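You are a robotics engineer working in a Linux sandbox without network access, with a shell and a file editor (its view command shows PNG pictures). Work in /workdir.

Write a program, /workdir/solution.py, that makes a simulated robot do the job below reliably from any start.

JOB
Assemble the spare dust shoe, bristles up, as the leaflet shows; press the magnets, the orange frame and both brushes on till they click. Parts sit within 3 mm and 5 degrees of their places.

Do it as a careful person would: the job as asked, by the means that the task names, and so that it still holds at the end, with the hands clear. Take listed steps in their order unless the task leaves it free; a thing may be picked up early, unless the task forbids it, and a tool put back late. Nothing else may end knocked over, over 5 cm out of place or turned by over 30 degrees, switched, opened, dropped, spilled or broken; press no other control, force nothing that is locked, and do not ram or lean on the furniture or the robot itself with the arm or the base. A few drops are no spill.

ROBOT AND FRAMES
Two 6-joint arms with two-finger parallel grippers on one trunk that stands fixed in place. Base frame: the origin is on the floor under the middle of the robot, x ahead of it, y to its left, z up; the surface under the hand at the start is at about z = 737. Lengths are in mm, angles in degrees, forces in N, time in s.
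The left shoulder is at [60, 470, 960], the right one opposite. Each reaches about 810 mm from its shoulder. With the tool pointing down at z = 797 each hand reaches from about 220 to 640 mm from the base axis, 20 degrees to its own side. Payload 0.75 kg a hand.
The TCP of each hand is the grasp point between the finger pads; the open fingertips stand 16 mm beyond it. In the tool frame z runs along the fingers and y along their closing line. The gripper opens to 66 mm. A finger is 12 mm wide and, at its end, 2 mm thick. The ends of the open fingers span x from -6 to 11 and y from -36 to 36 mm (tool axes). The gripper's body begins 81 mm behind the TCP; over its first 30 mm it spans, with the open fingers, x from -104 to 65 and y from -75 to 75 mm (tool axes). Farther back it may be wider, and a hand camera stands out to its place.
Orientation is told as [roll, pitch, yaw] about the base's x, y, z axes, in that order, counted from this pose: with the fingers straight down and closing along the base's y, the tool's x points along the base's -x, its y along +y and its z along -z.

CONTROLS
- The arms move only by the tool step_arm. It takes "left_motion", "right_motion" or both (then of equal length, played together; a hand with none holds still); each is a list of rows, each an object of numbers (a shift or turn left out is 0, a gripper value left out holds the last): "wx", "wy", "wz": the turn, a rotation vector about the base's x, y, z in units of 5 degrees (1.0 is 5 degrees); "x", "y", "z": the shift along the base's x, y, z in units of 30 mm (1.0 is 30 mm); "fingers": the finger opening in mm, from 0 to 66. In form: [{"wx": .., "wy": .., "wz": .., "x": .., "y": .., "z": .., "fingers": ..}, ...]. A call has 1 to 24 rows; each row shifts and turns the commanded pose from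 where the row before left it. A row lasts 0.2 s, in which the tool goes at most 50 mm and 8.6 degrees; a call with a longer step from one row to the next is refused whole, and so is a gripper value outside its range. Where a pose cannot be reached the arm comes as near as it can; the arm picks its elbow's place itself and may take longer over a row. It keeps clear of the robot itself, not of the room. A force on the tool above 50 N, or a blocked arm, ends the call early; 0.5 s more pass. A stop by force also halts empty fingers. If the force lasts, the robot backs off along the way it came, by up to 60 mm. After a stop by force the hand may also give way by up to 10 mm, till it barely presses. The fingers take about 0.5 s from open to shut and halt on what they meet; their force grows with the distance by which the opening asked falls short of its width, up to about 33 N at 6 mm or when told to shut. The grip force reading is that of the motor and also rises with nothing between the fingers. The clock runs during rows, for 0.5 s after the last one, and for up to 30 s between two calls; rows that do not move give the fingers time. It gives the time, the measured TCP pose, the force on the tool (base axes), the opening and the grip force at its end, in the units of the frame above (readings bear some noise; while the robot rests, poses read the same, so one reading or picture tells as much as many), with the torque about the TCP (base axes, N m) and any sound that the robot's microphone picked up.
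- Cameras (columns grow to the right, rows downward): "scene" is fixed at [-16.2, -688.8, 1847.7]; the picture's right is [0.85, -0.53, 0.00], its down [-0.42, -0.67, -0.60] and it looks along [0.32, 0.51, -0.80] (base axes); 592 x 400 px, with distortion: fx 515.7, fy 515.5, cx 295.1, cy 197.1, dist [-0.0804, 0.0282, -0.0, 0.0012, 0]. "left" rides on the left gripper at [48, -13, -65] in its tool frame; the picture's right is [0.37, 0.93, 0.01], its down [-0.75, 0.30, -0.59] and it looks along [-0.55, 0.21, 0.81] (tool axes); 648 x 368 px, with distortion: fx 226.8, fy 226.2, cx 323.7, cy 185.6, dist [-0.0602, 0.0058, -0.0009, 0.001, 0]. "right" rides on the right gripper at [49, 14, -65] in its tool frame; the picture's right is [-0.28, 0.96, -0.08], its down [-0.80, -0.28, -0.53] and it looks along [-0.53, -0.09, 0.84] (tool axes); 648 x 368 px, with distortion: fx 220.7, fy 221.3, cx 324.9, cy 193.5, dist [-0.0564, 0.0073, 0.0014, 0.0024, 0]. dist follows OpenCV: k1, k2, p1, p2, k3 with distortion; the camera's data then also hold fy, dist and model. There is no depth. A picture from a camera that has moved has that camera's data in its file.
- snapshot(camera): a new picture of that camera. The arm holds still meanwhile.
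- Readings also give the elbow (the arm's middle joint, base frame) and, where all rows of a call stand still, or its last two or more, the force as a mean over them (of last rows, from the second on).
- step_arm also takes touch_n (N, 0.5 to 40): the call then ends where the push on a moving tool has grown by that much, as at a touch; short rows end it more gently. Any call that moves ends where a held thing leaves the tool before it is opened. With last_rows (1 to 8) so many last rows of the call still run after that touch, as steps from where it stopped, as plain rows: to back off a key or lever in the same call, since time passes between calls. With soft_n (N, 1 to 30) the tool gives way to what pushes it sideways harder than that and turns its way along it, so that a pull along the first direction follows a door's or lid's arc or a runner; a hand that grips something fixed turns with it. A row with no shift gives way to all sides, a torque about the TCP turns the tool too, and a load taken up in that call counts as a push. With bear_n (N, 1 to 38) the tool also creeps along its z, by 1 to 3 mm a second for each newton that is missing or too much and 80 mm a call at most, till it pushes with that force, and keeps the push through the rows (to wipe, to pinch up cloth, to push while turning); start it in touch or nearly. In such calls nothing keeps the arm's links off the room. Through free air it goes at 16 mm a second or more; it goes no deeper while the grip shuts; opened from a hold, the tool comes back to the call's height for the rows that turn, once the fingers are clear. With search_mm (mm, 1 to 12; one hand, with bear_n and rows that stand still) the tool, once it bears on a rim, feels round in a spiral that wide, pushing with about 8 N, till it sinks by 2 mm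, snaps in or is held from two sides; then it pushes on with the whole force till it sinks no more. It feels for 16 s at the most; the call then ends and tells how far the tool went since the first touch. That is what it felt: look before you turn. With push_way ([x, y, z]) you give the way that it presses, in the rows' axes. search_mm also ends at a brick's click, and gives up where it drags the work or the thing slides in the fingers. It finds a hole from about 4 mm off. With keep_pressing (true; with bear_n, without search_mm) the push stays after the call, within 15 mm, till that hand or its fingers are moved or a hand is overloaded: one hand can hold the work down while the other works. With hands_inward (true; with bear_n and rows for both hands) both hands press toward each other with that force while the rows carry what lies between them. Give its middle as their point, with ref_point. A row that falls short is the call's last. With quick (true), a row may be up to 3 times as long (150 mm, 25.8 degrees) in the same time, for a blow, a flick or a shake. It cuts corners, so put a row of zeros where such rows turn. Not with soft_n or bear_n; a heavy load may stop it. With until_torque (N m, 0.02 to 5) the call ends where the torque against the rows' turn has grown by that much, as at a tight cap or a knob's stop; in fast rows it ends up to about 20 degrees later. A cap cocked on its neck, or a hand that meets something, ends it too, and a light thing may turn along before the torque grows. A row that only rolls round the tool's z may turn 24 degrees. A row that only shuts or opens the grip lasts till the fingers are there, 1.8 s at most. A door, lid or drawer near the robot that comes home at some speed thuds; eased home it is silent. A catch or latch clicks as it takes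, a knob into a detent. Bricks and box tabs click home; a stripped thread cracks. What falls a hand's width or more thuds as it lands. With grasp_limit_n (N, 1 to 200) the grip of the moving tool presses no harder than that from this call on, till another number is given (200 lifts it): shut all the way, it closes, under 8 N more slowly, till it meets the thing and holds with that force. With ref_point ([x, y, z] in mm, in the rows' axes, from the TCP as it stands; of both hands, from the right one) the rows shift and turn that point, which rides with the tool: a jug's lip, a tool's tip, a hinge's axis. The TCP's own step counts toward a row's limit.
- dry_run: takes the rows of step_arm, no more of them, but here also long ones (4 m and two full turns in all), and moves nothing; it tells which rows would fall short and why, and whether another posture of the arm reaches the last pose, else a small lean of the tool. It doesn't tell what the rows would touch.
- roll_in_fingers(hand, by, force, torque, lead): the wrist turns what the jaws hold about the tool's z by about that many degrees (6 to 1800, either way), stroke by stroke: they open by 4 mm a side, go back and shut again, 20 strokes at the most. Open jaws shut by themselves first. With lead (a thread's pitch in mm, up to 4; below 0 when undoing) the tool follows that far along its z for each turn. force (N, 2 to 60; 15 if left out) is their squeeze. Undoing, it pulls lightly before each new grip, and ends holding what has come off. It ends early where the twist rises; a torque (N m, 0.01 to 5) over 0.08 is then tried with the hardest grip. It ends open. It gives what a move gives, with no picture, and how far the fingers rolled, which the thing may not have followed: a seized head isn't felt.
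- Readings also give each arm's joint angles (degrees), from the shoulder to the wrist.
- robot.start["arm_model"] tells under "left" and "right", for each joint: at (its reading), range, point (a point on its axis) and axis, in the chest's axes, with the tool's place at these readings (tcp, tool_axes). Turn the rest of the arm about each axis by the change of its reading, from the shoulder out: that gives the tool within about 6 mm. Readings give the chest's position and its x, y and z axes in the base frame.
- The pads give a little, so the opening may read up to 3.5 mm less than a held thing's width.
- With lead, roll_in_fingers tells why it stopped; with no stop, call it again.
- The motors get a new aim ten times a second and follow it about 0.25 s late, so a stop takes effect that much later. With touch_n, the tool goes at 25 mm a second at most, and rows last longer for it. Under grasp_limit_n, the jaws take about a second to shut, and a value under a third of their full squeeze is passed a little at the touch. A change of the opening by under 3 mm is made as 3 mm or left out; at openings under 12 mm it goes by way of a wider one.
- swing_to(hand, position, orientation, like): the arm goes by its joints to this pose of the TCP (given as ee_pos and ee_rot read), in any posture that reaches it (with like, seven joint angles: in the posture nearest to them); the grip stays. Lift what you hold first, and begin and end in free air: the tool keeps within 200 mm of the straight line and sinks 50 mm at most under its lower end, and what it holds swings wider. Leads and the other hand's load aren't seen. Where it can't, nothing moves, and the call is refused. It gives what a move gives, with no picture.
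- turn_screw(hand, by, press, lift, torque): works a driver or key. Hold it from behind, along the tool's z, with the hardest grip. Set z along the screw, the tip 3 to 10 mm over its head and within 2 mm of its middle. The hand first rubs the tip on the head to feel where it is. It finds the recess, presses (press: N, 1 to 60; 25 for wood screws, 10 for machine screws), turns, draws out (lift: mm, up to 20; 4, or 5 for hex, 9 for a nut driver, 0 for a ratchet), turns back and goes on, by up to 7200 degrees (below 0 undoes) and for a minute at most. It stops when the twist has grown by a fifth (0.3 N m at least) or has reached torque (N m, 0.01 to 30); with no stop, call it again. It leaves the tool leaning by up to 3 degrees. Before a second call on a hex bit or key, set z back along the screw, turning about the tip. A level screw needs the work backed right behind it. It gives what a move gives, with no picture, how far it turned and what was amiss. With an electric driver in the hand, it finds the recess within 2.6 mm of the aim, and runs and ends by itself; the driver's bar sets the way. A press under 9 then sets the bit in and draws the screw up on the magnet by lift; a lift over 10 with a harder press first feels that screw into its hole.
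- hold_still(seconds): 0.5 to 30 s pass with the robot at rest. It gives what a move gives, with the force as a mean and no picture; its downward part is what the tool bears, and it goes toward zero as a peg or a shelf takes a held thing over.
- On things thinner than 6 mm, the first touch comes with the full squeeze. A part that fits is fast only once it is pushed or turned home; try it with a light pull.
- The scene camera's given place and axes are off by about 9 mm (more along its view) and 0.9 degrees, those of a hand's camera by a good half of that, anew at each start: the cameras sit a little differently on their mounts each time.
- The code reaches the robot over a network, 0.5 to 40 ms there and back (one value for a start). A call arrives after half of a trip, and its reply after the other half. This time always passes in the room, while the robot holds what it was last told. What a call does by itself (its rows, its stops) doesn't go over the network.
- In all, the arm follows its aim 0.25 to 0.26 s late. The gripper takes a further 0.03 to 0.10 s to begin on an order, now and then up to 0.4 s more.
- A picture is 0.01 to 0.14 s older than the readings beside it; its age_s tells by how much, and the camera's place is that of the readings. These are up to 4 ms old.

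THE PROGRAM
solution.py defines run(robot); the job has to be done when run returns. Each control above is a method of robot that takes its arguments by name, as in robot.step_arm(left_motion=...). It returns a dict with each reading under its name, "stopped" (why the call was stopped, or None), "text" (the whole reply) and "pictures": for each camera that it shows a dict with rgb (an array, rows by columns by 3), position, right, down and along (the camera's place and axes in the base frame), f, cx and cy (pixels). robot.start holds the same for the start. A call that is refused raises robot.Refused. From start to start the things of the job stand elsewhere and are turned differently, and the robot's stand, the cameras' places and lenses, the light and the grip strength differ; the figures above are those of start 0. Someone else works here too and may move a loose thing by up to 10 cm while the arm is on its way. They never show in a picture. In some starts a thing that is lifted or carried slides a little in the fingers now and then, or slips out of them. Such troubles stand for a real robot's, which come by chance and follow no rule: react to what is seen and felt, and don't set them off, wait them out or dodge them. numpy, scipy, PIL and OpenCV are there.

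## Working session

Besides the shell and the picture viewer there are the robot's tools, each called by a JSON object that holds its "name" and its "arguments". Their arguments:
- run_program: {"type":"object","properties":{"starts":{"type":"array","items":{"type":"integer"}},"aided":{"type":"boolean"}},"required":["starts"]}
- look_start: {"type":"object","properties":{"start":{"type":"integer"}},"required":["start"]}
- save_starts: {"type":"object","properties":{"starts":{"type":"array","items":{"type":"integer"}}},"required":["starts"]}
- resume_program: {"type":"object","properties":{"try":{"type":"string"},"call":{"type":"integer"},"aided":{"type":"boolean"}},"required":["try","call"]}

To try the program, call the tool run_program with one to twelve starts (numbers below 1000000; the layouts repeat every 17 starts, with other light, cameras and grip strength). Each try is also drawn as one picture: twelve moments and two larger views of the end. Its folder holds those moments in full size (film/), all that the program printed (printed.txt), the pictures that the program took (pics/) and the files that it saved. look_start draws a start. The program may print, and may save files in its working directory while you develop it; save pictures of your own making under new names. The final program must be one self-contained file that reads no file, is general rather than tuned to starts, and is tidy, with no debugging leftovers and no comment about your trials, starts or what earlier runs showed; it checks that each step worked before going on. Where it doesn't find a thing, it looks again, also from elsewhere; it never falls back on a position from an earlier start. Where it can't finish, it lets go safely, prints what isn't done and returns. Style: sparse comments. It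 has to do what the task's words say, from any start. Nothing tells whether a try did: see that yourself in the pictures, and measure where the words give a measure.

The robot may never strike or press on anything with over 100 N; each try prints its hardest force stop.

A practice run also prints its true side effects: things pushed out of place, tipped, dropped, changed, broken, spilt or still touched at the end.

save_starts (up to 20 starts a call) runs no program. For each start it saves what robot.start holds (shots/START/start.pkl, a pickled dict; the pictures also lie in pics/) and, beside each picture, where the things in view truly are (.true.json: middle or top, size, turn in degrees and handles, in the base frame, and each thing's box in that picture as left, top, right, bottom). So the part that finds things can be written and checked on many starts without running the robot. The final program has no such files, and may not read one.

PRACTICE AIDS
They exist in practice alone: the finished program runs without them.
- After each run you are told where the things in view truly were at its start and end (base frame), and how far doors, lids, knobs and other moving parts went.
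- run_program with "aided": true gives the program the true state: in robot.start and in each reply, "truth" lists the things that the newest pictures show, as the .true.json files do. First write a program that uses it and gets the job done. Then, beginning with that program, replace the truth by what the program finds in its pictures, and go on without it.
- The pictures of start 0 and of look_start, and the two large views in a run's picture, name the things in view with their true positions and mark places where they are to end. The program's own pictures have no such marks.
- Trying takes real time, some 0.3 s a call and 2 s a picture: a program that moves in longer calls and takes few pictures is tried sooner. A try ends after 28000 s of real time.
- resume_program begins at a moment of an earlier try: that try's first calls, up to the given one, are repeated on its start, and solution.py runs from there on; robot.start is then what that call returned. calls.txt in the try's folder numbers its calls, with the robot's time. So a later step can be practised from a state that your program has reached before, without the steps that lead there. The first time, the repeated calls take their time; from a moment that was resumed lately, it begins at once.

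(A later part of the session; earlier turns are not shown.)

```bash
cd /workdir && wc -l src/*.py dev/dbg.py dev/*.sh && cat src/1_math.py src/2_arm.py src/3_shapes.py
```

```text
  101 src/1_math.py
  188 src/2_arm.py
  312 src/3_shapes.py
  288 src/4_vision.py
  204 src/5_bench.py
  224 src/6_hands.py
  147 src/7_handling.py
  235 src/8_job.py
  126 dev/dbg.py
   24 dev/brief.sh
    3 dev/build.sh
    4 dev/state.sh
 1856 total
"""Assembles the spare dust shoe: magnets, collar and grille, frame, brushes.

Lengths are in mm, angles in radians, poses are 4 x 4 matrices.
"""
import itertools
from copy import copy
from functools import cached_property

import cv2
import numpy as np
from scipy.ndimage import gaussian_filter1d, maximum_filter1d
from scipy.optimize import least_squares
from scipy.spatial.transform import Rotation

DEG = np.pi / 180
UP = np.array([0.0, 0.0, 1.0])
ORIGIN = np.zeros(3)
RANDOM = np.random.default_rng(0)


class Failed(Exception):
    """A step did not work; it may be tried again."""


# ---------------------------------------------------------------- poses

def rot(vector):
    return cv2.Rodrigues(np.array(vector, float))[0]


def rotvec(matrix):
    return Rotation.from_matrix(matrix).as_rotvec()


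def pose(rotation, position):
    T = np.eye(4)
    T[:3, :3], T[:3, 3] = rotation, position
    return T


def shift(x, y, z):
    x, y, z = np.broadcast_arrays(x, y, z)
    T = np.tile(np.eye(4), x.shape + (1, 1))
    T[..., 0, 3], T[..., 1, 3], T[..., 2, 3] = x, y, z
    return T


def turn(axis, angle):
    i, j = {'x': (1, 2), 'y': (2, 0), 'z': (0, 1)}[axis]
    T = np.tile(np.eye(4), np.shape(angle) + (1, 1))
    T[..., i, i] = T[..., j, j] = np.cos(angle)
    T[..., j, i] = np.sin(angle)
    T[..., i, j] = -T[..., j, i]
    return T


def flat(x, y, z, yaw):
    return shift(x, y, z) @ turn('z', yaw)


def raised(T, height):
    return shift(0, 0, height) @ T


def yaw_of(T):
    return np.arctan2(T[..., 1, 0], T[..., 0, 0])


def tilt_of(T):
    return np.arccos(np.clip(np.abs(T[..., 2, 2]), 0, 1))


def wrap(angle, period=2 * np.pi):
    return (angle + period / 2) % period - period / 2


def apply(T, points):
    points = np.asarray(points, float)
    if points.ndim == 1:
        return T[..., :3, :3] @ points + T[..., :3, 3]
    return points @ np.swapaxes(T[..., :3, :3], -1, -2) + T[..., None, :3, 3]


def twisted(T, twist, point):
    """T shifted and turned (base axes) about a point given in its own frame."""
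    R = rot(twist[3:]) @ T[:3, :3]
    return pose(R, apply(T, point) + twist[:3] - R @ point)


def gap(A, B, point=ORIGIN):
    """The twist about a point of their own frame that takes A to B."""
    return np.r_[apply(B, point) - apply(A, point), rotvec(B[:3, :3] @ A[:3, :3].T)]


def norm(v):
    return np.linalg.norm(v, axis=-1)


inv = np.linalg.inv


# ---------------------------------------------------------------- arms

DOWN = turn('y', np.pi)
TIP = np.array([3.5, 0.0, 16.0])
WIDE_OPEN = 66.0
UPPER_ARM, FOREARM, HAND = np.array([59.55, 0.0, 300.0]), 300.0, 199.74
JOINT_LOW = np.array([-170, -60, 36, -100, 14, -170]) * DEG
JOINT_HIGH = np.array([170, 65, 155, 100, 121, 170]) * DEG
DEAD_BAND = np.array([0.27, 0.80, 0.52, 0.12, 0.14, 0.30]) * DEG
JITTER = np.array([0.08, 0.13, 0.15, 0.10, 0.16, 0.20]) * DEG
SAG = np.array([0.0, -1.5, -0.35, 0.0, 0.0, 0.0]) * DEG
RUN_UP = np.array([0.3, 0.0, 0.4, 0.25, 0.0, 0.7]) * DEG
STIFFNESS = np.array([110.0, 240.0, 230.0, 40.0, 100.0, 25.0]) * 1000


def forward(shoulder, q):
    """Tool pose, joint axes and points on them."""
    R1 = rot([0, 0, q[0]])
    R2 = R1 @ rot([0, q[1], 0])
    R3 = R2 @ rot([0, q[2], 0])
    R4 = R3 @ rot([0, 0, q[3]])
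    R6 = R4 @ rot([0, q[4], 0]) @ rot([0, 0, q[5]])
    elbow = shoulder + R2 @ UPPER_ARM
    wrist = elbow + FOREARM * R3[:, 2]
    axes = np.array([UP, R1[:, 1], R1[:, 1], R3[:, 2], R4[:, 1], R6[:, 2]])
    return pose(R6, wrist + HAND * R6[:, 2]), axes, np.array([shoulder, shoulder, elbow, wrist, wrist, wrist])


def backward(shoulder, T):
    """Joint angles for one tool pose or many; out of reach, the elbow comes out straight."""
    wrist = T[..., :3, 3] - HAND * T[..., :3, 2] - shoulder
    upper, crook = norm(UPPER_ARM), np.arctan2(UPPER_ARM[0], UPPER_ARM[2])
    bend = np.arccos(np.clip((norm(wrist) ** 2 - upper ** 2 - FOREARM ** 2) / (2 * upper * FOREARM), -1, 1))
    waist = np.arctan2(wrist[..., 1], wrist[..., 0])
    lean = (np.arctan2(norm(wrist[..., :2]), wrist[..., 2]) - crook
            - np.arctan2(FOREARM * np.sin(bend), upper + FOREARM * np.cos(bend)))
    M = turn('y', -(lean + bend + crook)) @ turn('z', -waist) @ T
    return np.stack([waist, lean, bend + crook, np.arctan2(M[..., 1, 2], M[..., 0, 2]),
                     np.arccos(np.clip(M[..., 2, 2], -1, 1)), np.arctan2(M[..., 2, 1], -M[..., 2, 0])], -1)


def in_range(q, margin=0.0):
    return ((q > JOINT_LOW + margin) & (q < JOINT_HIGH - margin)).all(-1)


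def camera_pose(picture):
    U, _, V = np.linalg.svd(np.array([picture['right'], picture['down'], picture['along']], float).T)
    return pose(U @ V, picture['position'])


class Arm:
    """One arm, steered joint by joint so that sag and friction can be allowed for."""

    def __init__(self, robot, side):
        self.robot, self.side = robot, side
        start = robot.start
        self.told_shoulder = np.round(start['chest position']) + start['arm_model'][side]['point'][1]
        self.shoulder = self.told_shoulder
        self.signs = np.array([-1, 1, 1, -1, 1, -1] if side == 'left' else [1] * 6)
        self.offsets = np.zeros(6)
        self.clicks = 0
        self.load, self.load_width = None, 0.0
        self.table_tone = 0.0
        self.read(start)
        self.mount = inv(self.pose) @ camera_pose(start['pictures'][side])
        self.aim = backward(self.shoulder, pose(DOWN[:3, :3], self.pose[:3, 3] + 12 * UP))
        self.lead = np.c_[SAG, DEAD_BAND]
        self.doubt = np.array([np.diag([0.5 * DEG, 0.15 * band + 0.02 * DEG]) ** 2 for band in DEAD_BAND])
        self.heading = np.zeros(6)

    def read(self, reply):
        def value(name):
            return np.array(reply[f'{self.side}_{name}'], float)

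        q = value('joint angles')[[0, 1, 3, 4, 5, 6]] * self.signs * DEG
        told = pose(Rotation.from_euler('xyz', value('ee_rot') * DEG).as_matrix() @ DOWN[:3, :3], value('ee_pos'))
        T, axes, points = forward(self.told_shoulder, q)
        weight = 1 / np.repeat([0.12, 0.06 * DEG], 3)
        J = np.c_[np.cross(axes, T[:3, 3] - points), axes].T * weight[:, None]
        self.joints = q + np.linalg.solve(J.T @ J + np.eye(6) / (0.03 * DEG) ** 2, J.T @ (gap(T, told) * weight))
        self.opening = float(value('opening'))
        self.force, self.torque = value('contact_force'), value('ft_torque') * 1000
        self.clicks += sum(line.count('snap') + line.count('click')
                           for line in reply['text'].splitlines() if line.startswith('heard'))

    @property
    def pose(self):
        return forward(self.shoulder, self.joints + self.offsets)[0]

    def solve(self, T):
        return backward(self.shoulder, T) - self.offsets

    def jacobian(self, point):
        T, axes, points = forward(self.shoulder, self.joints + self.offsets)
        return np.c_[np.cross(axes, apply(T, point) - points), axes].T

    def play(self, aims, fingers=None, rest=1):
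        """Sends joint aims as rows."""
        rows, last = [], forward(self.shoulder, self.aim)[0]
        for aim in aims:
            T = forward(self.shoulder, aim)[0]
            step = gap(last, T)
            count = int(max(norm(step[:3]) / 48, norm(step[3:]) / (8.3 * DEG))) + 1
            step = step / count / np.repeat([30, 5 * DEG], 3)
            rows += [dict(zip(('x', 'y', 'z', 'wx', 'wy', 'wz'), map(float, step))) for _ in range(count)]
            last, self.aim = T, aim
        rows += [{'x': 0.0} for _ in range(rest)]
        if fingers is not None:
            rows[0]['fingers'] = float(np.clip(fingers, 0, WIDE_OPEN))
        for first in range(0, len(rows), 24):
            reply = self.robot.step_arm(**{f'{self.side}_motion': rows[first:first + 24]})
            self.read(reply)
            if reply['stopped']:
                self.aim = self.aim_for(self.joints, 0)
                self.doubt[:, 0, 0] += DEG ** 2
                raise Failed(f'the {self.side} hand was stopped')

    def aim_for(self, q, heading):
        """The aim that brings the joints to rest at q when they come from the given side."""
        return q + (self.lead[:, 0] + heading * self.lead[:, 1]) * self.weight_on(q)

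    @staticmethod
    def weight_on(q):
        reach = 306 * np.sin(q[1] + 0.196) + FOREARM * np.sin(q[1] + q[2])
        return np.array([1, 0.2 + 0.8 * reach / 540, 1, 1, 1, 1])

    def follow(self, path, free=True, fingers=None):
        """Runs through joint positions; in free air it learns how far each joint trails its aim."""
        aims, before, last = [], self.joints, self.joints.copy()
        moved, turning = np.zeros(6, bool), before
        for q in path:
            moving = np.abs(q - last) > 0.03 * DEG
            turning = np.where(moving & (np.sign(q - last) != self.heading), last, turning)
            self.heading[moving], last[moving] = np.sign(q - last)[moving], q[moving]
            moved |= moving
            aims.append(np.where(moved, self.aim_for(last, self.heading), self.aim))
        self.play(aims, fingers)
        self.doubt += np.diag([1, 0.01]) * (0.02 * DEG + 0.006 * np.abs(self.joints - before)[:5].max()) ** 2
        error = (self.aim - self.aim_for(self.joints, self.heading)) / self.weight_on(self.joints)
        slid = (self.joints - turning) * self.heading > 0.2 * DEG
        for j in np.nonzero(free & moved & (slid | (error * self.heading > 0)))[0]:
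            way = np.array([1, self.heading[j]])
            gain = self.doubt[j] @ way / (way @ self.doubt[j] @ way + JITTER[j] ** 2)
            self.lead[j] += gain * np.clip(error[j], -DEG, DEG)
            self.doubt[j] -= np.outer(gain, way @ self.doubt[j])

    def line(self, goal, pace=12.0, free=True, fingers=None):
        """Moves the fingertips straight to a pose, pace mm a row."""
        start, twist = self.pose, gap(self.pose, goal, TIP)
        count = int(max(norm(twist[:3]) / pace, norm(twist[3:]) / (0.4 * pace * DEG))) + 1
        path = self.solve(np.array([twisted(start, twist * (k + 1) / count, TIP) for k in range(count)]))
        if not in_range(path, -8 * DEG).all():
            raise Failed(f'the {self.side} arm does not reach')
        lead = self.lead.copy()
        self.follow(path, free, fingers)
        if free and twist[2] < 0 and gap(goal, self.pose, TIP)[2] > 8:
            self.lead = lead
            raise Failed(f'the {self.side} hand met something')

    def approach(self, goal, depth=0.0, away=ORIGIN):
        """Comes down to a pose, every joint sliding in from the same side each time, and goes on by depth."""
        path = self.solve(raised(goal, np.r_[6, 10, 10, 6, 3, np.linspace(0, -depth, 3 if depth else 1)]))
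        run = self.solve(shift(*away) @ raised(goal, 10)) - path[4]
        run = np.where(run < -0.02 * DEG, np.minimum(run, -RUN_UP), np.maximum(run, RUN_UP))
        path[1:4] = path[4] + np.outer([1, 1, 0.45], run)
        self.follow(path, free=False)

    def settle(self, goal, point=TIP, within=0.8, tries=4, away=ORIGIN):
        """Approaches until a point of the tool is in place; returns the twist to add to such a goal."""
        trim = np.zeros(6)
        for attempt in range(tries):
            self.approach(twisted(goal, trim, point), away=away)
            error = gap(self.pose, goal, point)
            trim += np.clip(error, -3, 3) / (1.2 + 0.6 * attempt)
            if norm(error[:2]) < within and abs(error[2]) < 1.1:
                break
        return trim

    def bear(self, force, point=TIP):
        """Pushes straight down with this force from where the tool stands."""
        torque = self.jacobian(point)[2] * -force
        heading = np.clip(torque / 1500, -1, 1)
        aim = self.aim_for(self.joints, heading) + torque / STIFFNESS
        self.heading = np.where(np.abs(heading) > 0.5, np.sign(heading), self.heading)
        self.play([(self.aim + aim) / 2, aim], rest=2)

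    def fingers(self, opening):
        self.play([], opening, rest=3)
# ---------------------------------------------------------------- shapes
# Drawing sizes; the kit's scale is measured. Body, frame and brushes share one frame of
# reference: its origin lies under the spindle bore and x points to the hose bore.

WIDE_END, NARROW_END, SPAN = 52.0, 43.0, 88.0
FLANK = np.arccos((WIDE_END - NARROW_END) / SPAN)
SOCKETS = np.array([[46.0, 28.0], [46.0, -28.0]])


def circle(x, y, radius, count, outward=1):
    angle = (np.arange(count) + 0.5) * 2 * np.pi / count
    normals = np.c_[np.cos(angle), np.sin(angle)]
    return normals * radius + [x, y], normals * outward


def oval(inset, outward=1):
    along = np.linspace(0, 1, 24)[1:-1]
    angle = np.r_[np.linspace(FLANK, 2 * np.pi - FLANK, 42), 0 * along - FLANK,
                  np.linspace(-FLANK, FLANK, 34), 0 * along + FLANK]
    share = np.r_[np.zeros(42), along, np.ones(34), along[::-1]]
    normals = np.c_[np.cos(angle), np.sin(angle)]
    radius = WIDE_END + (NARROW_END - WIDE_END) * share - inset
    return normals * radius[:, None] + np.c_[SPAN * share, 0 * share], normals * outward


def oval_distance(x, y):
    y = np.abs(y)
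    along = x * np.sin(FLANK) - y * np.cos(FLANK)
    return np.where(along < 0, np.hypot(x, y) - WIDE_END,
                    np.where(along > SPAN * np.sin(FLANK), np.hypot(x - SPAN, y) - NARROW_END,
                             y * np.sin(FLANK) + x * np.cos(FLANK) - WIDE_END))


def socket_distance(x, y):
    return np.hypot(x - SOCKETS[0, 0], np.abs(y) - SOCKETS[0, 1])


def between(value, low, high):
    return np.maximum(low - value, value - high)


def joined(*pieces):
    return tuple(np.concatenate(column) for column in zip(*pieces))


def chosen(piece, keep):
    return tuple(column[keep] for column in piece)


def rim(curve, z):
    """A level edge: its points, tangents and outward directions."""
    points, normals = curve
    zero = np.zeros(len(points))
    return np.c_[points, zero + z], np.c_[-normals[:, 1], normals[:, 0], zero], np.c_[normals, zero]


def facing(curve, eye):
    """How squarely the wall under each point faces the eye, from -1 to 1."""
    sight = eye - np.c_[curve[0], np.zeros(len(curve[0]))]
    return (sight[:, :2] * curve[1]).sum(1) / norm(sight)


def silhouette(curve, eye, low, high):
    return rim(curve, np.where(facing(curve, eye) > 0, low, high))


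def upright_edge(point, outward, heights):
    ones = np.ones((len(heights), 1))
    return np.c_[ones * point, heights], ones * UP, ones * np.r_[outward, 0]


def wall_grips(x, radius, angles, z, width):
    """Grips across a round wall: x, y, the fingertips' height, the closing direction and the width."""
    return [(x + radius * np.cos(a), radius * np.sin(a), z, a, width) for a in np.array(angles) * DEG]


def flank_grips(places, inset, z, width):
    return [(x, side * (WIDE_END - inset - x * np.cos(FLANK)) / np.sin(FLANK), z, side * FLANK, width)
            for x in places for side in (1, -1)]


def whiteness(rgb):
    return rgb[..., :2].min(-1)


def orangeness(rgb):
    return 0.7 * (rgb[..., 0] - rgb[..., 2])


def darkness(rgb):
    return -rgb.max(-1)


def greyness(rgb):
    return 300 * (rgb[..., 0] - rgb[..., 2]) / (rgb[..., 0] + rgb[..., 2] + 40).clip(1)


class Body:
    height = 16.0
    middle = np.array([39.5, 0.0, 16.0])
    tone, colour, symmetry = staticmethod(whiteness), 'white', 1
    curve = joined(oval(0), circle(0, 0, 29, 40, -1), circle(SPAN, 0, 22, 32, -1),
                   *(circle(x, y, 6.4, 12, -1) for x, y in SOCKETS))
    grips = ([(48.5, 0, 5.5, 0, 40)] + wall_grips(0, 40.5, range(60, 315, 15), 5.5, 23)
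             + wall_grips(SPAN, 31.5, range(-120, 135, 15), 5.5, 23))

    def distance(self, x, y, z):
        bores = np.maximum(29 - np.hypot(x, y), 22 - np.hypot(x - SPAN, y))
        return np.maximum(np.maximum(oval_distance(x, y), bores), between(z, 0, self.height))

    def outline(self, eye):
        return rim(self.curve, self.height)


class Frame:
    height, top, band = 10.0, 17.0, 20.0
    middle = np.array([39.5, 0.0, 4.0])
    tone, colour, symmetry = staticmethod(orangeness), 'orange', 1
    grips = (flank_grips([46.5], 14.6, 1.5, 29) + wall_grips(SPAN, 33, range(-90, 105, 30), 1.5, 20)
             + wall_grips(0, 42, range(90, 285, 30), 1.5, 20))
    fitting_grips, entry, clicks, give = grips[:2], 9.0, True, 0.0
    presses = [[(x, 0, 10, np.pi / 2, 72)] for x in (44, 38, 50)]

    def __init__(self):
        inner = oval(self.band, -1)
        eyes = joined(*(circle(x, y, 9.7, 16) for x, y in SOCKETS))
        self.curve = joined(oval(0), chosen(inner, socket_distance(*inner[0].T) > 12),
                            chosen(eyes, oval_distance(*eyes[0].T) < -self.band - 2),
                            *(circle(x, y, 6.4, 10, -1) for x, y in SOCKETS))

    def distance(self, x, y, z):
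        eye = socket_distance(x, y)
        plan = np.maximum(np.minimum(between(oval_distance(x, y), -self.band, 0), eye - 9.7), 6.4 - eye)
        return np.maximum(plan, between(z, 0, self.height))

    def outline(self, eye):
        side = facing(self.curve, eye)
        broad = side * self.height / norm(eye - self.middle) > 0.02
        return joined(rim(chosen(self.curve, (side < 0.03) | broad), self.height), rim(chosen(self.curve, broad), 0))


class Brush:
    height, band, strip = 45.0, 10.0, 8.0
    tone, colour, symmetry = staticmethod(darkness), 'dark', 1
    entry, clicks, give = 7.0, True, 24.0

    def __init__(self, end, opens):
        self.end, self.opens = end, opens
        self.middle = np.array([end - 45.0 * opens, 0.0, 4.0])
        walls = joined(oval(0), oval(self.band, -1))
        outer = (WIDE_END - end * np.cos(FLANK)) / np.sin(FLANK)
        across = outer - self.band * np.array([0.25, 0.5, 0.75])
        ends = np.c_[np.full(6, end), np.r_[across, -across]], np.tile([opens, 0.0], (6, 1))
        self.curve = joined(chosen(walls, (end - walls[0][:, 0]) * opens > 1.5), ends)
        self.corners = [(np.array([end, side * y]), np.array([0.0, side * out]))
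                        for side in (1, -1) for y, out in ((outer, 1), (outer - self.band, -1))]
        x, radius, apex = (0, WIDE_END, 180) if opens > 0 else (SPAN, NARROW_END, 0)
        self.grips = (wall_grips(x, radius - self.band / 2, np.arange(-90, 91, 15) + apex, 1.5, self.band)
                      + flank_grips([end - 25 * opens], self.band / 2, 1.5, self.band))
        self.fitting_grips = self.grips[2:11]
        # The open fingers wedge between the two walls, near the brush's centre of mass.
        self.presses = [[(x, 0, self.height, np.pi / 2, opening)] for x, opening in
                        (((-7, 68), (-14, 62), (0, 70)) if opens > 0 else ((82, 54), (62, 58), (92, 50)))]

    def distance(self, x, y, z):
        thinner = np.where(z > self.strip, 1.0, 0.0)
        plan = np.maximum(between(oval_distance(x, y), -self.band, 0), (x - self.end) * self.opens) + thinner
        return np.maximum(plan, between(z, 0, self.height))

    def outline(self, eye):
        edges = [rim(chosen(self.curve, facing(self.curve, eye) > 0), 0)]
        for corner, side in self.corners:
            sight = eye[:2] - corner
            if sight[0] * self.opens * (sight @ side) < 0:
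                edges.append(upright_edge(corner, side + [self.opens, 0], np.linspace(1.5, self.strip - 1, 4)))
        return joined(*edges)


class Collar:
    height, radius, bore = 22.0, 28.5, 25.0
    middle = np.array([0.0, 0.0, 11.0])
    tone, colour, symmetry = staticmethod(darkness), 'dark', np.inf
    curve = joined(circle(0, 0, radius, 40), circle(0, 0, bore, 32, -1))
    grips = wall_grips(0, 0, range(0, 180, 15), 13.5, 57)
    fitting_grips, entry, clicks, give = grips, 12.0, False, 0.0
    presses = [[(x, y, z, a + np.pi / 2, 0) for x, y, z, a, _ in wall_grips(0, 26.7, range(0, 360, 30), 22, 0)]]

    def distance(self, x, y, z):
        return np.maximum(between(np.hypot(x, y), self.bore, self.radius), between(z, 0, self.height))

    def outline(self, eye):
        glossy = (facing(self.curve, eye) > 0) & (norm(self.curve[0]) > self.bore + 1)
        return silhouette(chosen(self.curve, ~glossy), eye, 0, self.height)


class Grille:
    height, radius, deck, knob = 21.0, 21.5, 6.0, 6.0
    middle = np.array([0.0, 0.0, 6.0])
    tone, colour, symmetry = staticmethod(greyness), 'metal', np.inf
    curve = circle(0, 0, radius, 40)
    grips = wall_grips(0, 0, range(0, 180, 15), 10, 12)
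    fitting_grips, entry, clicks, give = grips, 6.0, False, 0.0
    presses = [wall_grips(0, 0, range(0, 180, 30), height, 0)]

    def distance(self, x, y, z):
        r = np.hypot(x, y)
        return np.minimum(np.maximum(r - self.radius, between(z, 0, self.deck)),
                          np.maximum(r - self.knob, between(z, 0, self.height)))

    def outline(self, eye):
        return rim(self.curve, self.deck)


class Magnet:
    """Upright. Its side mirrors the table, so only the top shows."""
    height, radius, bevel = 15.0, 6.0, 1.0
    middle = np.array([0.0, 0.0, 15.0])
    tone, colour, symmetry = staticmethod(greyness), 'metal', np.inf
    curve = circle(0, 0, radius - bevel / 2, 24)
    grips = wall_grips(0, 0, range(0, 180, 15), 7.5, 12)
    fitting_grips, entry, clicks, give = grips, 6.0, True, 0.0
    presses = [wall_grips(0, 0, range(0, 180, 30), height, 0)] * 3

    def distance(self, x, y, z):
        return np.maximum(np.hypot(x, y) - self.radius, between(z, 0, self.height))

    def outline(self, eye):
        return rim(self.curve, self.height)


class LyingMagnet:
    """Along x. Only the band that mirrors the room above shows against the table."""
    height, radius, half = 12.0, 6.0, 7.5
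    middle = np.array([0.0, 0.0, 6.0])
    tone, colour, symmetry = staticmethod(greyness), 'metal', 2
    grips = [(0, 0, 1.5, np.pi / 2, 12), (0, 0, 1.5, 0, 15)]

    def distance(self, x, y, z):
        return np.maximum(np.hypot(y, z - self.radius) - self.radius, np.abs(x) - self.half)

    def outline(self, eye):
        middle, end = np.arctan2(eye[1], eye[2] - self.radius) / 2, self.half - 0.3
        run = np.linspace(-0.8, 0.8, 7)
        x = np.r_[run, run, np.ones(5), -np.ones(5)] * end
        angle = middle + np.r_[np.ones(7), -np.ones(7), run[1:-1], run[1:-1]] * 58 * DEG
        around = np.c_[0 * x, np.cos(angle), -np.sin(angle)]
        along, sides = np.tile([1.0, 0, 0], (24, 1)), (np.arange(24) < 14)[:, None]
        return (np.c_[x, self.radius * np.sin(angle), self.radius * (1 + np.cos(angle))],
                np.where(sides, along, around),
                np.where(sides, around * np.sign(angle - middle)[:, None], along * np.sign(x)[:, None]))


class Fingers:
    """The two fingers in the tool frame."""
    middle = TIP
    tone = staticmethod(lambda rgb: -60 * np.log(rgb.max(-1).clip(0) + 40))

    def __init__(self, opening):
        self.half = opening / 2

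    def section(self, back):
        """The x and y spans of one finger at a distance behind its tip."""
        return (-1.34 - 0.357 * back, 8.39 + 0.203 * back,
                self.half + 0.098 * back, self.half + 2.09 + 0.4305 * back)

    def distance(self, x, y, z):
        back = TIP[2] - z
        x0, x1, y0, y1 = self.section(back)
        knuckle = np.clip(back - 48, 0, 14) * 0.8
        return np.maximum(np.maximum(between(x, x0, x1 + knuckle), between(np.abs(y), y0, y1)), between(back, 0, 80))

    def outline(self, eye):
        edges = []
        for side in (1, -1):
            for i, j, length, outward in ((1, 3, 36, 1), (0, 2, 55, -1)):
                back = np.linspace(1.5, length, 16)
                spans = self.section(back)
                points = np.c_[spans[i], side * spans[j], TIP[2] - back]
                edges.append((points, np.gradient(points, axis=0), np.tile([outward, side * outward, 0], (16, 1))))
            tip = np.c_[np.linspace(1, 6, 4), np.full(4, side * self.half), np.full(4, TIP[2])]
            edges.append((tip, np.tile([1.0, 0, 0], (4, 1)), np.tile([0, -side, 0.2], (4, 1))))
        return joined(*edges)


class Part:
    """A shape with a size, a pose (None while unknown or held) and a seat on the body."""

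    def __init__(self, name, shape, scale=1.0, T=None, seat=ORIGIN):
        self.name, self.shape, self.scale, self.pose = name, shape, scale, T
        self.seat = shift(*np.multiply(seat, scale))

    @property
    def middle(self):
        return self.shape.middle * self.scale

    @property
    def place(self):
        return apply(self.pose, self.middle)

    def at(self, T):
        return Part(self.name, self.shape, self.scale, T)

    def volume(self, step):
        """Points that fill the part, in its own frame."""
        points = np.mgrid[-54:135:step, -54:55:step, 0:47:step].reshape(3, -1)
        return points.T[self.shape.distance(*points) < step / 2] * self.scale

    def distance(self, points):
        local = (points - self.pose[:3, 3]) @ self.pose[:3, :3] / self.scale
        return self.shape.distance(local[..., 0], local[..., 1], local[..., 2]) * self.scale
```

```bash
cd /workdir && cat src/4_vision.py
```

```text
# ---------------------------------------------------------------- pictures

CELL = 3.0
GRID = np.stack(np.meshgrid(np.arange(120, 840, CELL), np.arange(-450, 630, CELL), indexing='ij'), -1)


def ramp(value, low, high):
    return np.clip((value - low) / (high - low), 0, 1)


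def disc(radius):
    size = 2 * int(round(radius / CELL)) + 1
    return cv2.getStructuringElement(cv2.MORPH_ELLIPSE, (size, size))


class View:
    """A picture from a hand's camera; its place follows the arm's calibration."""

    def __init__(self, arm, picture):
        self.arm, self.joints, self.opening = arm, arm.joints, arm.opening
        self.rgb = np.asarray(picture['rgb'], np.float32)
        self.focal = np.array([picture['f'], picture.get('fy', picture['f'])])
        self.centre = np.array([picture['cx'], picture['cy']])
        self.lens = np.array(picture.get('dist', np.zeros(5)), float)
        self.locate()
        self.load = [arm.load.at(self.tool @ arm.load.pose)] if arm.load else []

    def locate(self):
        self.tool = forward(self.arm.shoulder, self.joints + self.arm.offsets)[0]
        self.pose = self.tool @ self.arm.mount
        self.eye = self.pose[:3, 3]
        self.fingers = Part('fingers', Fingers(self.opening), T=self.tool)

    def project(self, points):
        local = (points - self.eye) @ self.pose[:3, :3]
        depth = np.maximum(local[..., 2], 1)
        x, y = local[..., 0] / depth, local[..., 1] / depth
        r = np.minimum(x * x + y * y, 7)
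        k1, k2, p1, p2, k3 = self.lens
        gain, near = 1 + r * (k1 + r * (k2 + r * k3)), r < 7
        return np.stack([x * gain + near * (2 * p1 * x * y + p2 * (r + 2 * x * x)),
                         y * gain + near * (p1 * (r + 2 * y * y) + 2 * p2 * x * y)], -1) * self.focal + self.centre

    def inside(self, pixels, border=3):
        return ((pixels > border) & (pixels < np.array(self.rgb.shape[1::-1]) - 1 - border)).all(-1)

    def sample(self, pixels, image=None):
        return cv2.remap(self.rgb if image is None else image, pixels.astype(np.float32), None, cv2.INTER_LINEAR,
                         borderMode=cv2.BORDER_REPLICATE)

    def hidden(self, points, things, margin=0.0):
        sight = self.eye - points
        length = norm(sight)[:, None]
        steps = np.minimum(np.r_[0.8, 1.6:60:1.8, 62:110:4], length)
        samples = points[:, None] + sight[:, None] * (steps / length)[..., None]
        covered = np.zeros(len(points), bool)
        for thing in things:
            covered |= thing.distance(samples).min(1) < margin
        return covered

    def behind(self, thing, points, margin=1.0, depth=135):
        sight = points - self.eye
        length = norm(sight)[:, None]
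        samples = self.eye + sight[:, None] * (np.minimum(np.linspace(12, depth, 62), length) / length)[..., None]
        return thing.distance(samples).min(1) < margin

    @cached_property
    def open_pixels(self):
        """1 where the fingers and their load leave the view free."""
        rows, columns = self.rgb.shape[:2]
        pixels = np.stack(np.meshgrid(np.arange(1.5, columns, 4), np.arange(1.5, rows, 4)), -1)
        K = np.array([[self.focal[0], 0, self.centre[0]], [0, self.focal[1], self.centre[1]], [0, 0, 1]])
        plain = cv2.undistortPoints(pixels.reshape(-1, 1, 2), K, self.lens).reshape(-1, 2)
        far = apply(self.pose, np.c_[plain, np.ones(len(plain))] * 250)
        free = ~self.behind(self.fingers, far, 1.5)
        for load in self.load:
            free &= ~self.behind(load, far, 5, 250)
        return cv2.resize(free.reshape(pixels.shape[:2]).astype(np.float32), (columns, rows))

    @cached_property
    def colours(self):
        """For each kind of surface, how much each pixel looks like it, judged against the table."""
        rgb = cv2.GaussianBlur(self.rgb, (0, 0), 0.7)
        warm = greyness(rgb) - self.arm.table_tone
        bare = (np.abs(warm) < 12) & (rgb[..., 2] > 45) & (self.open_pixels > 0.9)
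        red, green, blue = np.moveaxis(rgb / (np.median(rgb[bare], 0) if bare.sum() > 500 else 110), -1, 0)
        other, dim = np.maximum(ramp(warm, 14, 28), ramp(red, 1.55, 1.8)), ramp(blue, 0.62, 0.42)
        orange = ramp(warm, 80, 120) * ramp(red, 1.15, 1.45)
        return {'table': (1 - other) * (1 - dim), 'thing': other, 'orange': orange, 'dark': dim * (1 - orange),
                'white': other * ramp(np.minimum(green, blue + 0.2), 1.0, 1.25),
                'metal': other * ramp(warm, 130, 100) * ramp(green, 0.25, 0.4)}

    def plan(self, image, z):
        """An image laid on the map's grid at the level z, and how much each cell of it counts."""
        points = np.dstack([GRID, np.full(GRID.shape[:2], z)])
        pixels = self.project(points)
        sharp = (self.eye[2] - z) / norm(points - self.eye) ** 3 * 1e5
        return self.sample(pixels, image.astype(np.float32)), self.sample(pixels, self.open_pixels) * self.inside(pixels) * sharp

    def edges_of(self, part, others=()):
        """The part's visible outline, as points, tangents and outward directions in its own frame."""
        points, tangents, outward = part.shape.outline(apply(inv(part.pose), self.eye) / part.scale)
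        edge = points * part.scale, tangents, outward
        edge = chosen(edge, self.inside(self.project(apply(part.pose, edge[0]))))
        if isinstance(part.shape, Fingers) or not len(edge[0]):
            return edge
        world = apply(part.pose, edge[0])
        near = [other for other in [*others, *self.load]
                if other.name != part.name and norm(other.place - part.place) < 260]
        return chosen(edge, ~(self.hidden(world, [part], -0.15) | self.hidden(world, near, 0.5)
                              | self.behind(self.fingers, world)))

    def across(self, T, edge):
        """Pixels of an outline and its outward normals in the picture."""
        pixels = self.project(apply(T, edge[0]))
        along = self.project(apply(T, edge[0] + 0.05 * edge[1])) - pixels
        normals = along[..., ::-1] * [1, -1] / (norm(along)[..., None] + 1e-12)
        out = self.project(apply(T, edge[0] + 0.05 * edge[2])) - pixels
        return pixels, normals * np.sign((out * normals).sum(-1))[..., None]

    def seek(self, pixels, normals, tone, radius):
        """For each outline point, the offset of the best matching edge along its normal, or nan."""
        steps = np.arange(-radius - 2.5, radius + 2.51, 0.25)
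        profile = tone(self.sample(pixels[:, None] + normals[:, None] * steps[None, :, None]))
        slope = -4 * gaussian_filter1d(profile, 2.6, axis=1, order=1)
        peaks = (slope >= np.roll(slope, 1, 1)) & (slope > np.roll(slope, -1, 1)) & (np.abs(steps) <= radius)
        merit = np.where(peaks, slope, 0) * np.exp(-0.5 * (steps / radius) ** 2)
        best, row = merit.argmax(1).clip(1, len(steps) - 2), np.arange(len(pixels))
        a, b, c = slope[row, best - 1], slope[row, best], slope[row, best + 1]
        offset = steps[best] + 0.125 * (a - c) / np.minimum(a - 2 * b + c, -1e-6)
        return np.where((merit[row, best] > 0) & (b > 4.5), offset, np.nan)


class Match:
    """A part's pose fitted to the edges in pictures, near a prior pose with the given spread."""

    def __init__(self, views, part, spread, others=(), point=None, start=None, radii=(7, 4, 2.5, 1.5)):
        point = part.middle if point is None else point
        prior = np.zeros((7, 7))
        prior[:6, :6] = np.diag(1 / np.square(spread)) if np.ndim(spread) == 1 else inv(spread)
        prior[6, 6] = 1 / 0.2 ** 2
        T, bloom = part.pose if start is None else start, 0.0
        self.camera = views[0].pose
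        self.pose, self.share, self.count, self.error, self.information = T, 0.0, 0, 9.0, prior[:6, :6]
        for radius in radii:
            found, expected = [], 0
            for view in views:
                edge = view.edges_of(part.at(T), others)
                if len(edge[0]):
                    pixels, normals = view.across(T, edge)
                    offset = view.seek(pixels, normals, part.shape.tone, radius)
                    expected += len(offset)
                    found.append((view,) + chosen((edge[0], pixels + normals * offset[:, None], normals),
                                                  np.isfinite(offset)))
            if sum(len(item[1]) for item in found) < 6:
                self.share, self.count = 0.0, 0
                return
            for _ in range(4):
                J, miss = joined(*(self.linearised(T, point, *item) for item in found))
                miss = miss - bloom
                weight = 1 / (1 + (miss / (radius / 4)) ** 2) / max(0.5, radius / 5) ** 2
                H = J.T @ (J * weight[:, None]) + prior
                step = np.linalg.solve(H, J.T @ (miss * weight) - prior @ np.r_[gap(part.pose, T, point), bloom])
                T, bloom = twisted(T, step[:6], point), bloom + step[6]
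            self.pose, self.information = T, inv(inv(H)[:6, :6])
            self.count = int((np.abs(miss) < 0.8).sum())
            self.share, self.error = self.count / expected, float(np.median(np.abs(miss)))

    @staticmethod
    def linearised(T, point, view, points, targets, normals):
        world = apply(T, points)
        pixels = view.project(world)
        slope = ((view.project(world + 0.01 * np.eye(3)[:, None]) - pixels) * normals).sum(-1).T / 0.01
        return (np.c_[slope, np.cross(world - apply(T, point), slope), np.ones(len(world))],
                ((targets - pixels) * normals).sum(1))


def contrast(view, part, poses, others=(), reach=1.5):
    """How well the part's outline, as seen at its present pose, meets edges at each of these poses."""
    edge = view.edges_of(part, others)
    if len(edge[0]) < 6:
        return np.zeros(len(poses))
    edge = chosen(edge, slice(None, None, len(edge[0]) // 70 + 1))
    pixels, normals = view.across(poses, edge)
    step = part.shape.tone(view.sample(pixels - reach * normals)) - part.shape.tone(view.sample(pixels + reach * normals))
    return (np.tanh(step / 30) * view.inside(pixels)).mean(1)


def along_spokes(view, grille):
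    """The grille's pose, turned so that its x axis runs along one of the eight spokes."""
    angle = np.tile(np.arange(96) * np.pi / 48, 3)
    ring = np.c_[np.cos(angle), np.sin(angle)] * np.repeat([12, 14, 16], 96)[:, None]
    points = apply(grille.pose, np.c_[ring, np.full(len(ring), Grille.deck)] * grille.scale)
    pixels = view.project(points)
    shown = view.inside(pixels) & ~view.behind(view.fingers, points) & ~view.hidden(points + UP, [grille])
    if shown.sum() < 60:
        return grille.pose
    tone = greyness(view.sample(pixels[None]))[0, shown]
    return grille.pose @ turn('z', np.angle((tone - tone.mean()) @ np.exp(8j * angle[shown])) / 8)


def spread(level, height, tilt, yaw):
    return np.array([level, level, height, tilt * DEG, tilt * DEG, yaw * DEG])


def find_mount(views):
    """Moves the camera to where the fingers' outline shows it to sit; returns how sure that is."""
    view = copy(views[0])
    view.rgb = np.sqrt(np.mean([other.rgb ** 2 for other in views], 0))
    view.pose, view.eye = view.arm.mount, view.arm.mount[:3, 3]
    fingers = view.fingers.at(np.eye(4))
    steps = np.arange(-18, 18.1, 2.0)
    poses = shift(*np.array(list(itertools.product(steps, steps[1:-1], steps))).T)
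    best = np.argsort(-contrast(view, fingers, poses, reach=2.5))[:6]
    match = max((Match([view], fingers, spread(6, 6, 0.4, 0.4), point=view.eye, start=poses[i]) for i in best),
                key=lambda match: match.count - 20 * match.error)
    view.arm.mount = inv(match.pose) @ view.pose
    return match


def candidates(views, part, level, count=3, allowed=1.0):
    """The likeliest poses of a part on the table, by its colour inside and the table's around it."""
    shape = part.shape

    def merged(colour, heights, unseen):
        plans = [view.plan(view.colours[colour], level + z * part.scale) for view in views for z in heights]
        return ((sum(a * w for a, w in plans) + 0.02 * unseen) / (sum(w for _, w in plans) + 0.02)).astype(np.float32)

    inside = merged(shape.colour, [3, 0.75 * shape.height] if shape.colour == 'dark' else [shape.middle[2] + 1], 0.4)
    around = merged('table', [0], 0.4)
    half = 33 if shape.symmetry == 1 else 14
    x, y = np.mgrid[-half:half + 1, -half:half + 1] * CELL / part.scale
    yaws = np.arange(0, max(2 * np.pi / shape.symmetry, 0.01), (10 if shape.symmetry == 1 else 45) * DEG)
    scores = []
    for yaw in yaws:
        distance = shape.distance(x * np.cos(yaw) + y * np.sin(yaw) + shape.middle[0],
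                                  y * np.cos(yaw) - x * np.sin(yaw), np.full(x.shape, 4.0))
        core, halo = ramp(distance, 1.5, -1.5), ramp(np.abs(distance - 8), 5, 3)
        scores.append(cv2.filter2D(inside, -1, core / core.sum()) * cv2.filter2D(around, -1, halo / halo.sum()))
    best, which = np.max(scores, 0) * allowed, np.argmax(scores, 0)
    for _ in range(count):
        cell = np.unravel_index(best.argmax(), best.shape)
        if best[cell] > 0.12:
            yield best[cell], flat(*GRID[cell], level, yaws[which[cell]]) @ shift(-part.middle[0], 0, 0)
        best[norm(GRID - GRID[cell]) < 20] = 0


def sighting(view, part, level):
    """The body or the frame in one picture, while the camera's place is still uncertain."""
    matches = []
    for _, T in candidates([view], part, level, 2):
        for yaw in (0, np.pi):
            guess = part.at(twisted(T, np.r_[0, 0, 0, 0, 0, yaw], part.middle))
            matches.append(Match([view], guess, spread(20, 20, 5, 15), radii=(10, 10, 7, 7, 4, 4, 2.5, 1.5)))
    return max((match for match in matches if match.share > 0.75 and match.count > 90),
               key=lambda match: match.count, default=None)


def calibrate(mounts, sightings, level):
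    """Fits both arms' errors, the table's level and the kit's scale to the sightings that agree."""
    names = sorted({part.name for _, part, _ in sightings})
    latest = {part.name: match.pose for _, part, match in sightings}
    x = np.r_[level, 0.97, np.zeros(30), np.ravel([np.r_[latest[n][:2, 3], yaw_of(latest[n])] for n in names])]
    floor = np.diag(np.square(spread(0.35, 0.35, 0.12, 0.12)))
    used = [(view, part, inv(match.camera) @ match.pose, np.linalg.cholesky(inv(inv(match.information) + floor)).T)
            for view, part, match in sightings]

    def misses(x):
        rows, priors = [], [[(x[0] - level) / 20, (x[1] - 0.97) / 0.05]]
        for (arm, (mount, root)), values in zip(mounts.items(), x[2:32].reshape(2, 15)):
            arm.offsets, arm.shoulder = values[:6] * DEG, arm.told_shoulder + values[6:9]
            arm.mount = twisted(mount, np.linalg.solve(root, values[9:]), ORIGIN)
            priors.append(values / np.r_[0.8, 0.25, 0.5, 2.5, 2, 3, 5, 4, 1.2, np.full(6, 0.7)])
        for view, part, seen, root in used:
            camera = forward(view.arm.shoulder, view.joints + view.arm.offsets)[0] @ view.arm.mount
            px, py, yaw = x[32:].reshape(-1, 3)[names.index(part.name)]
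            measured = camera @ pose(seen[:3, :3], seen[:3, 3] * x[1] / part.scale)
            rows.append(root @ gap(flat(px, py, x[0], yaw), measured, part.shape.middle * x[1]))
        return np.array(rows), np.concatenate(priors)

    while True:
        x = least_squares(lambda x: np.append(*misses(x)), x, loss='soft_l1', f_scale=2, x_scale='jac', max_nfev=40).x
        errors = norm(misses(x)[0])
        if errors.max() < 7 or len(used) < 5:
            return x[0], x[1], [(view, part) for view, part, _, _ in used]
        used.pop(errors.argmax())
```

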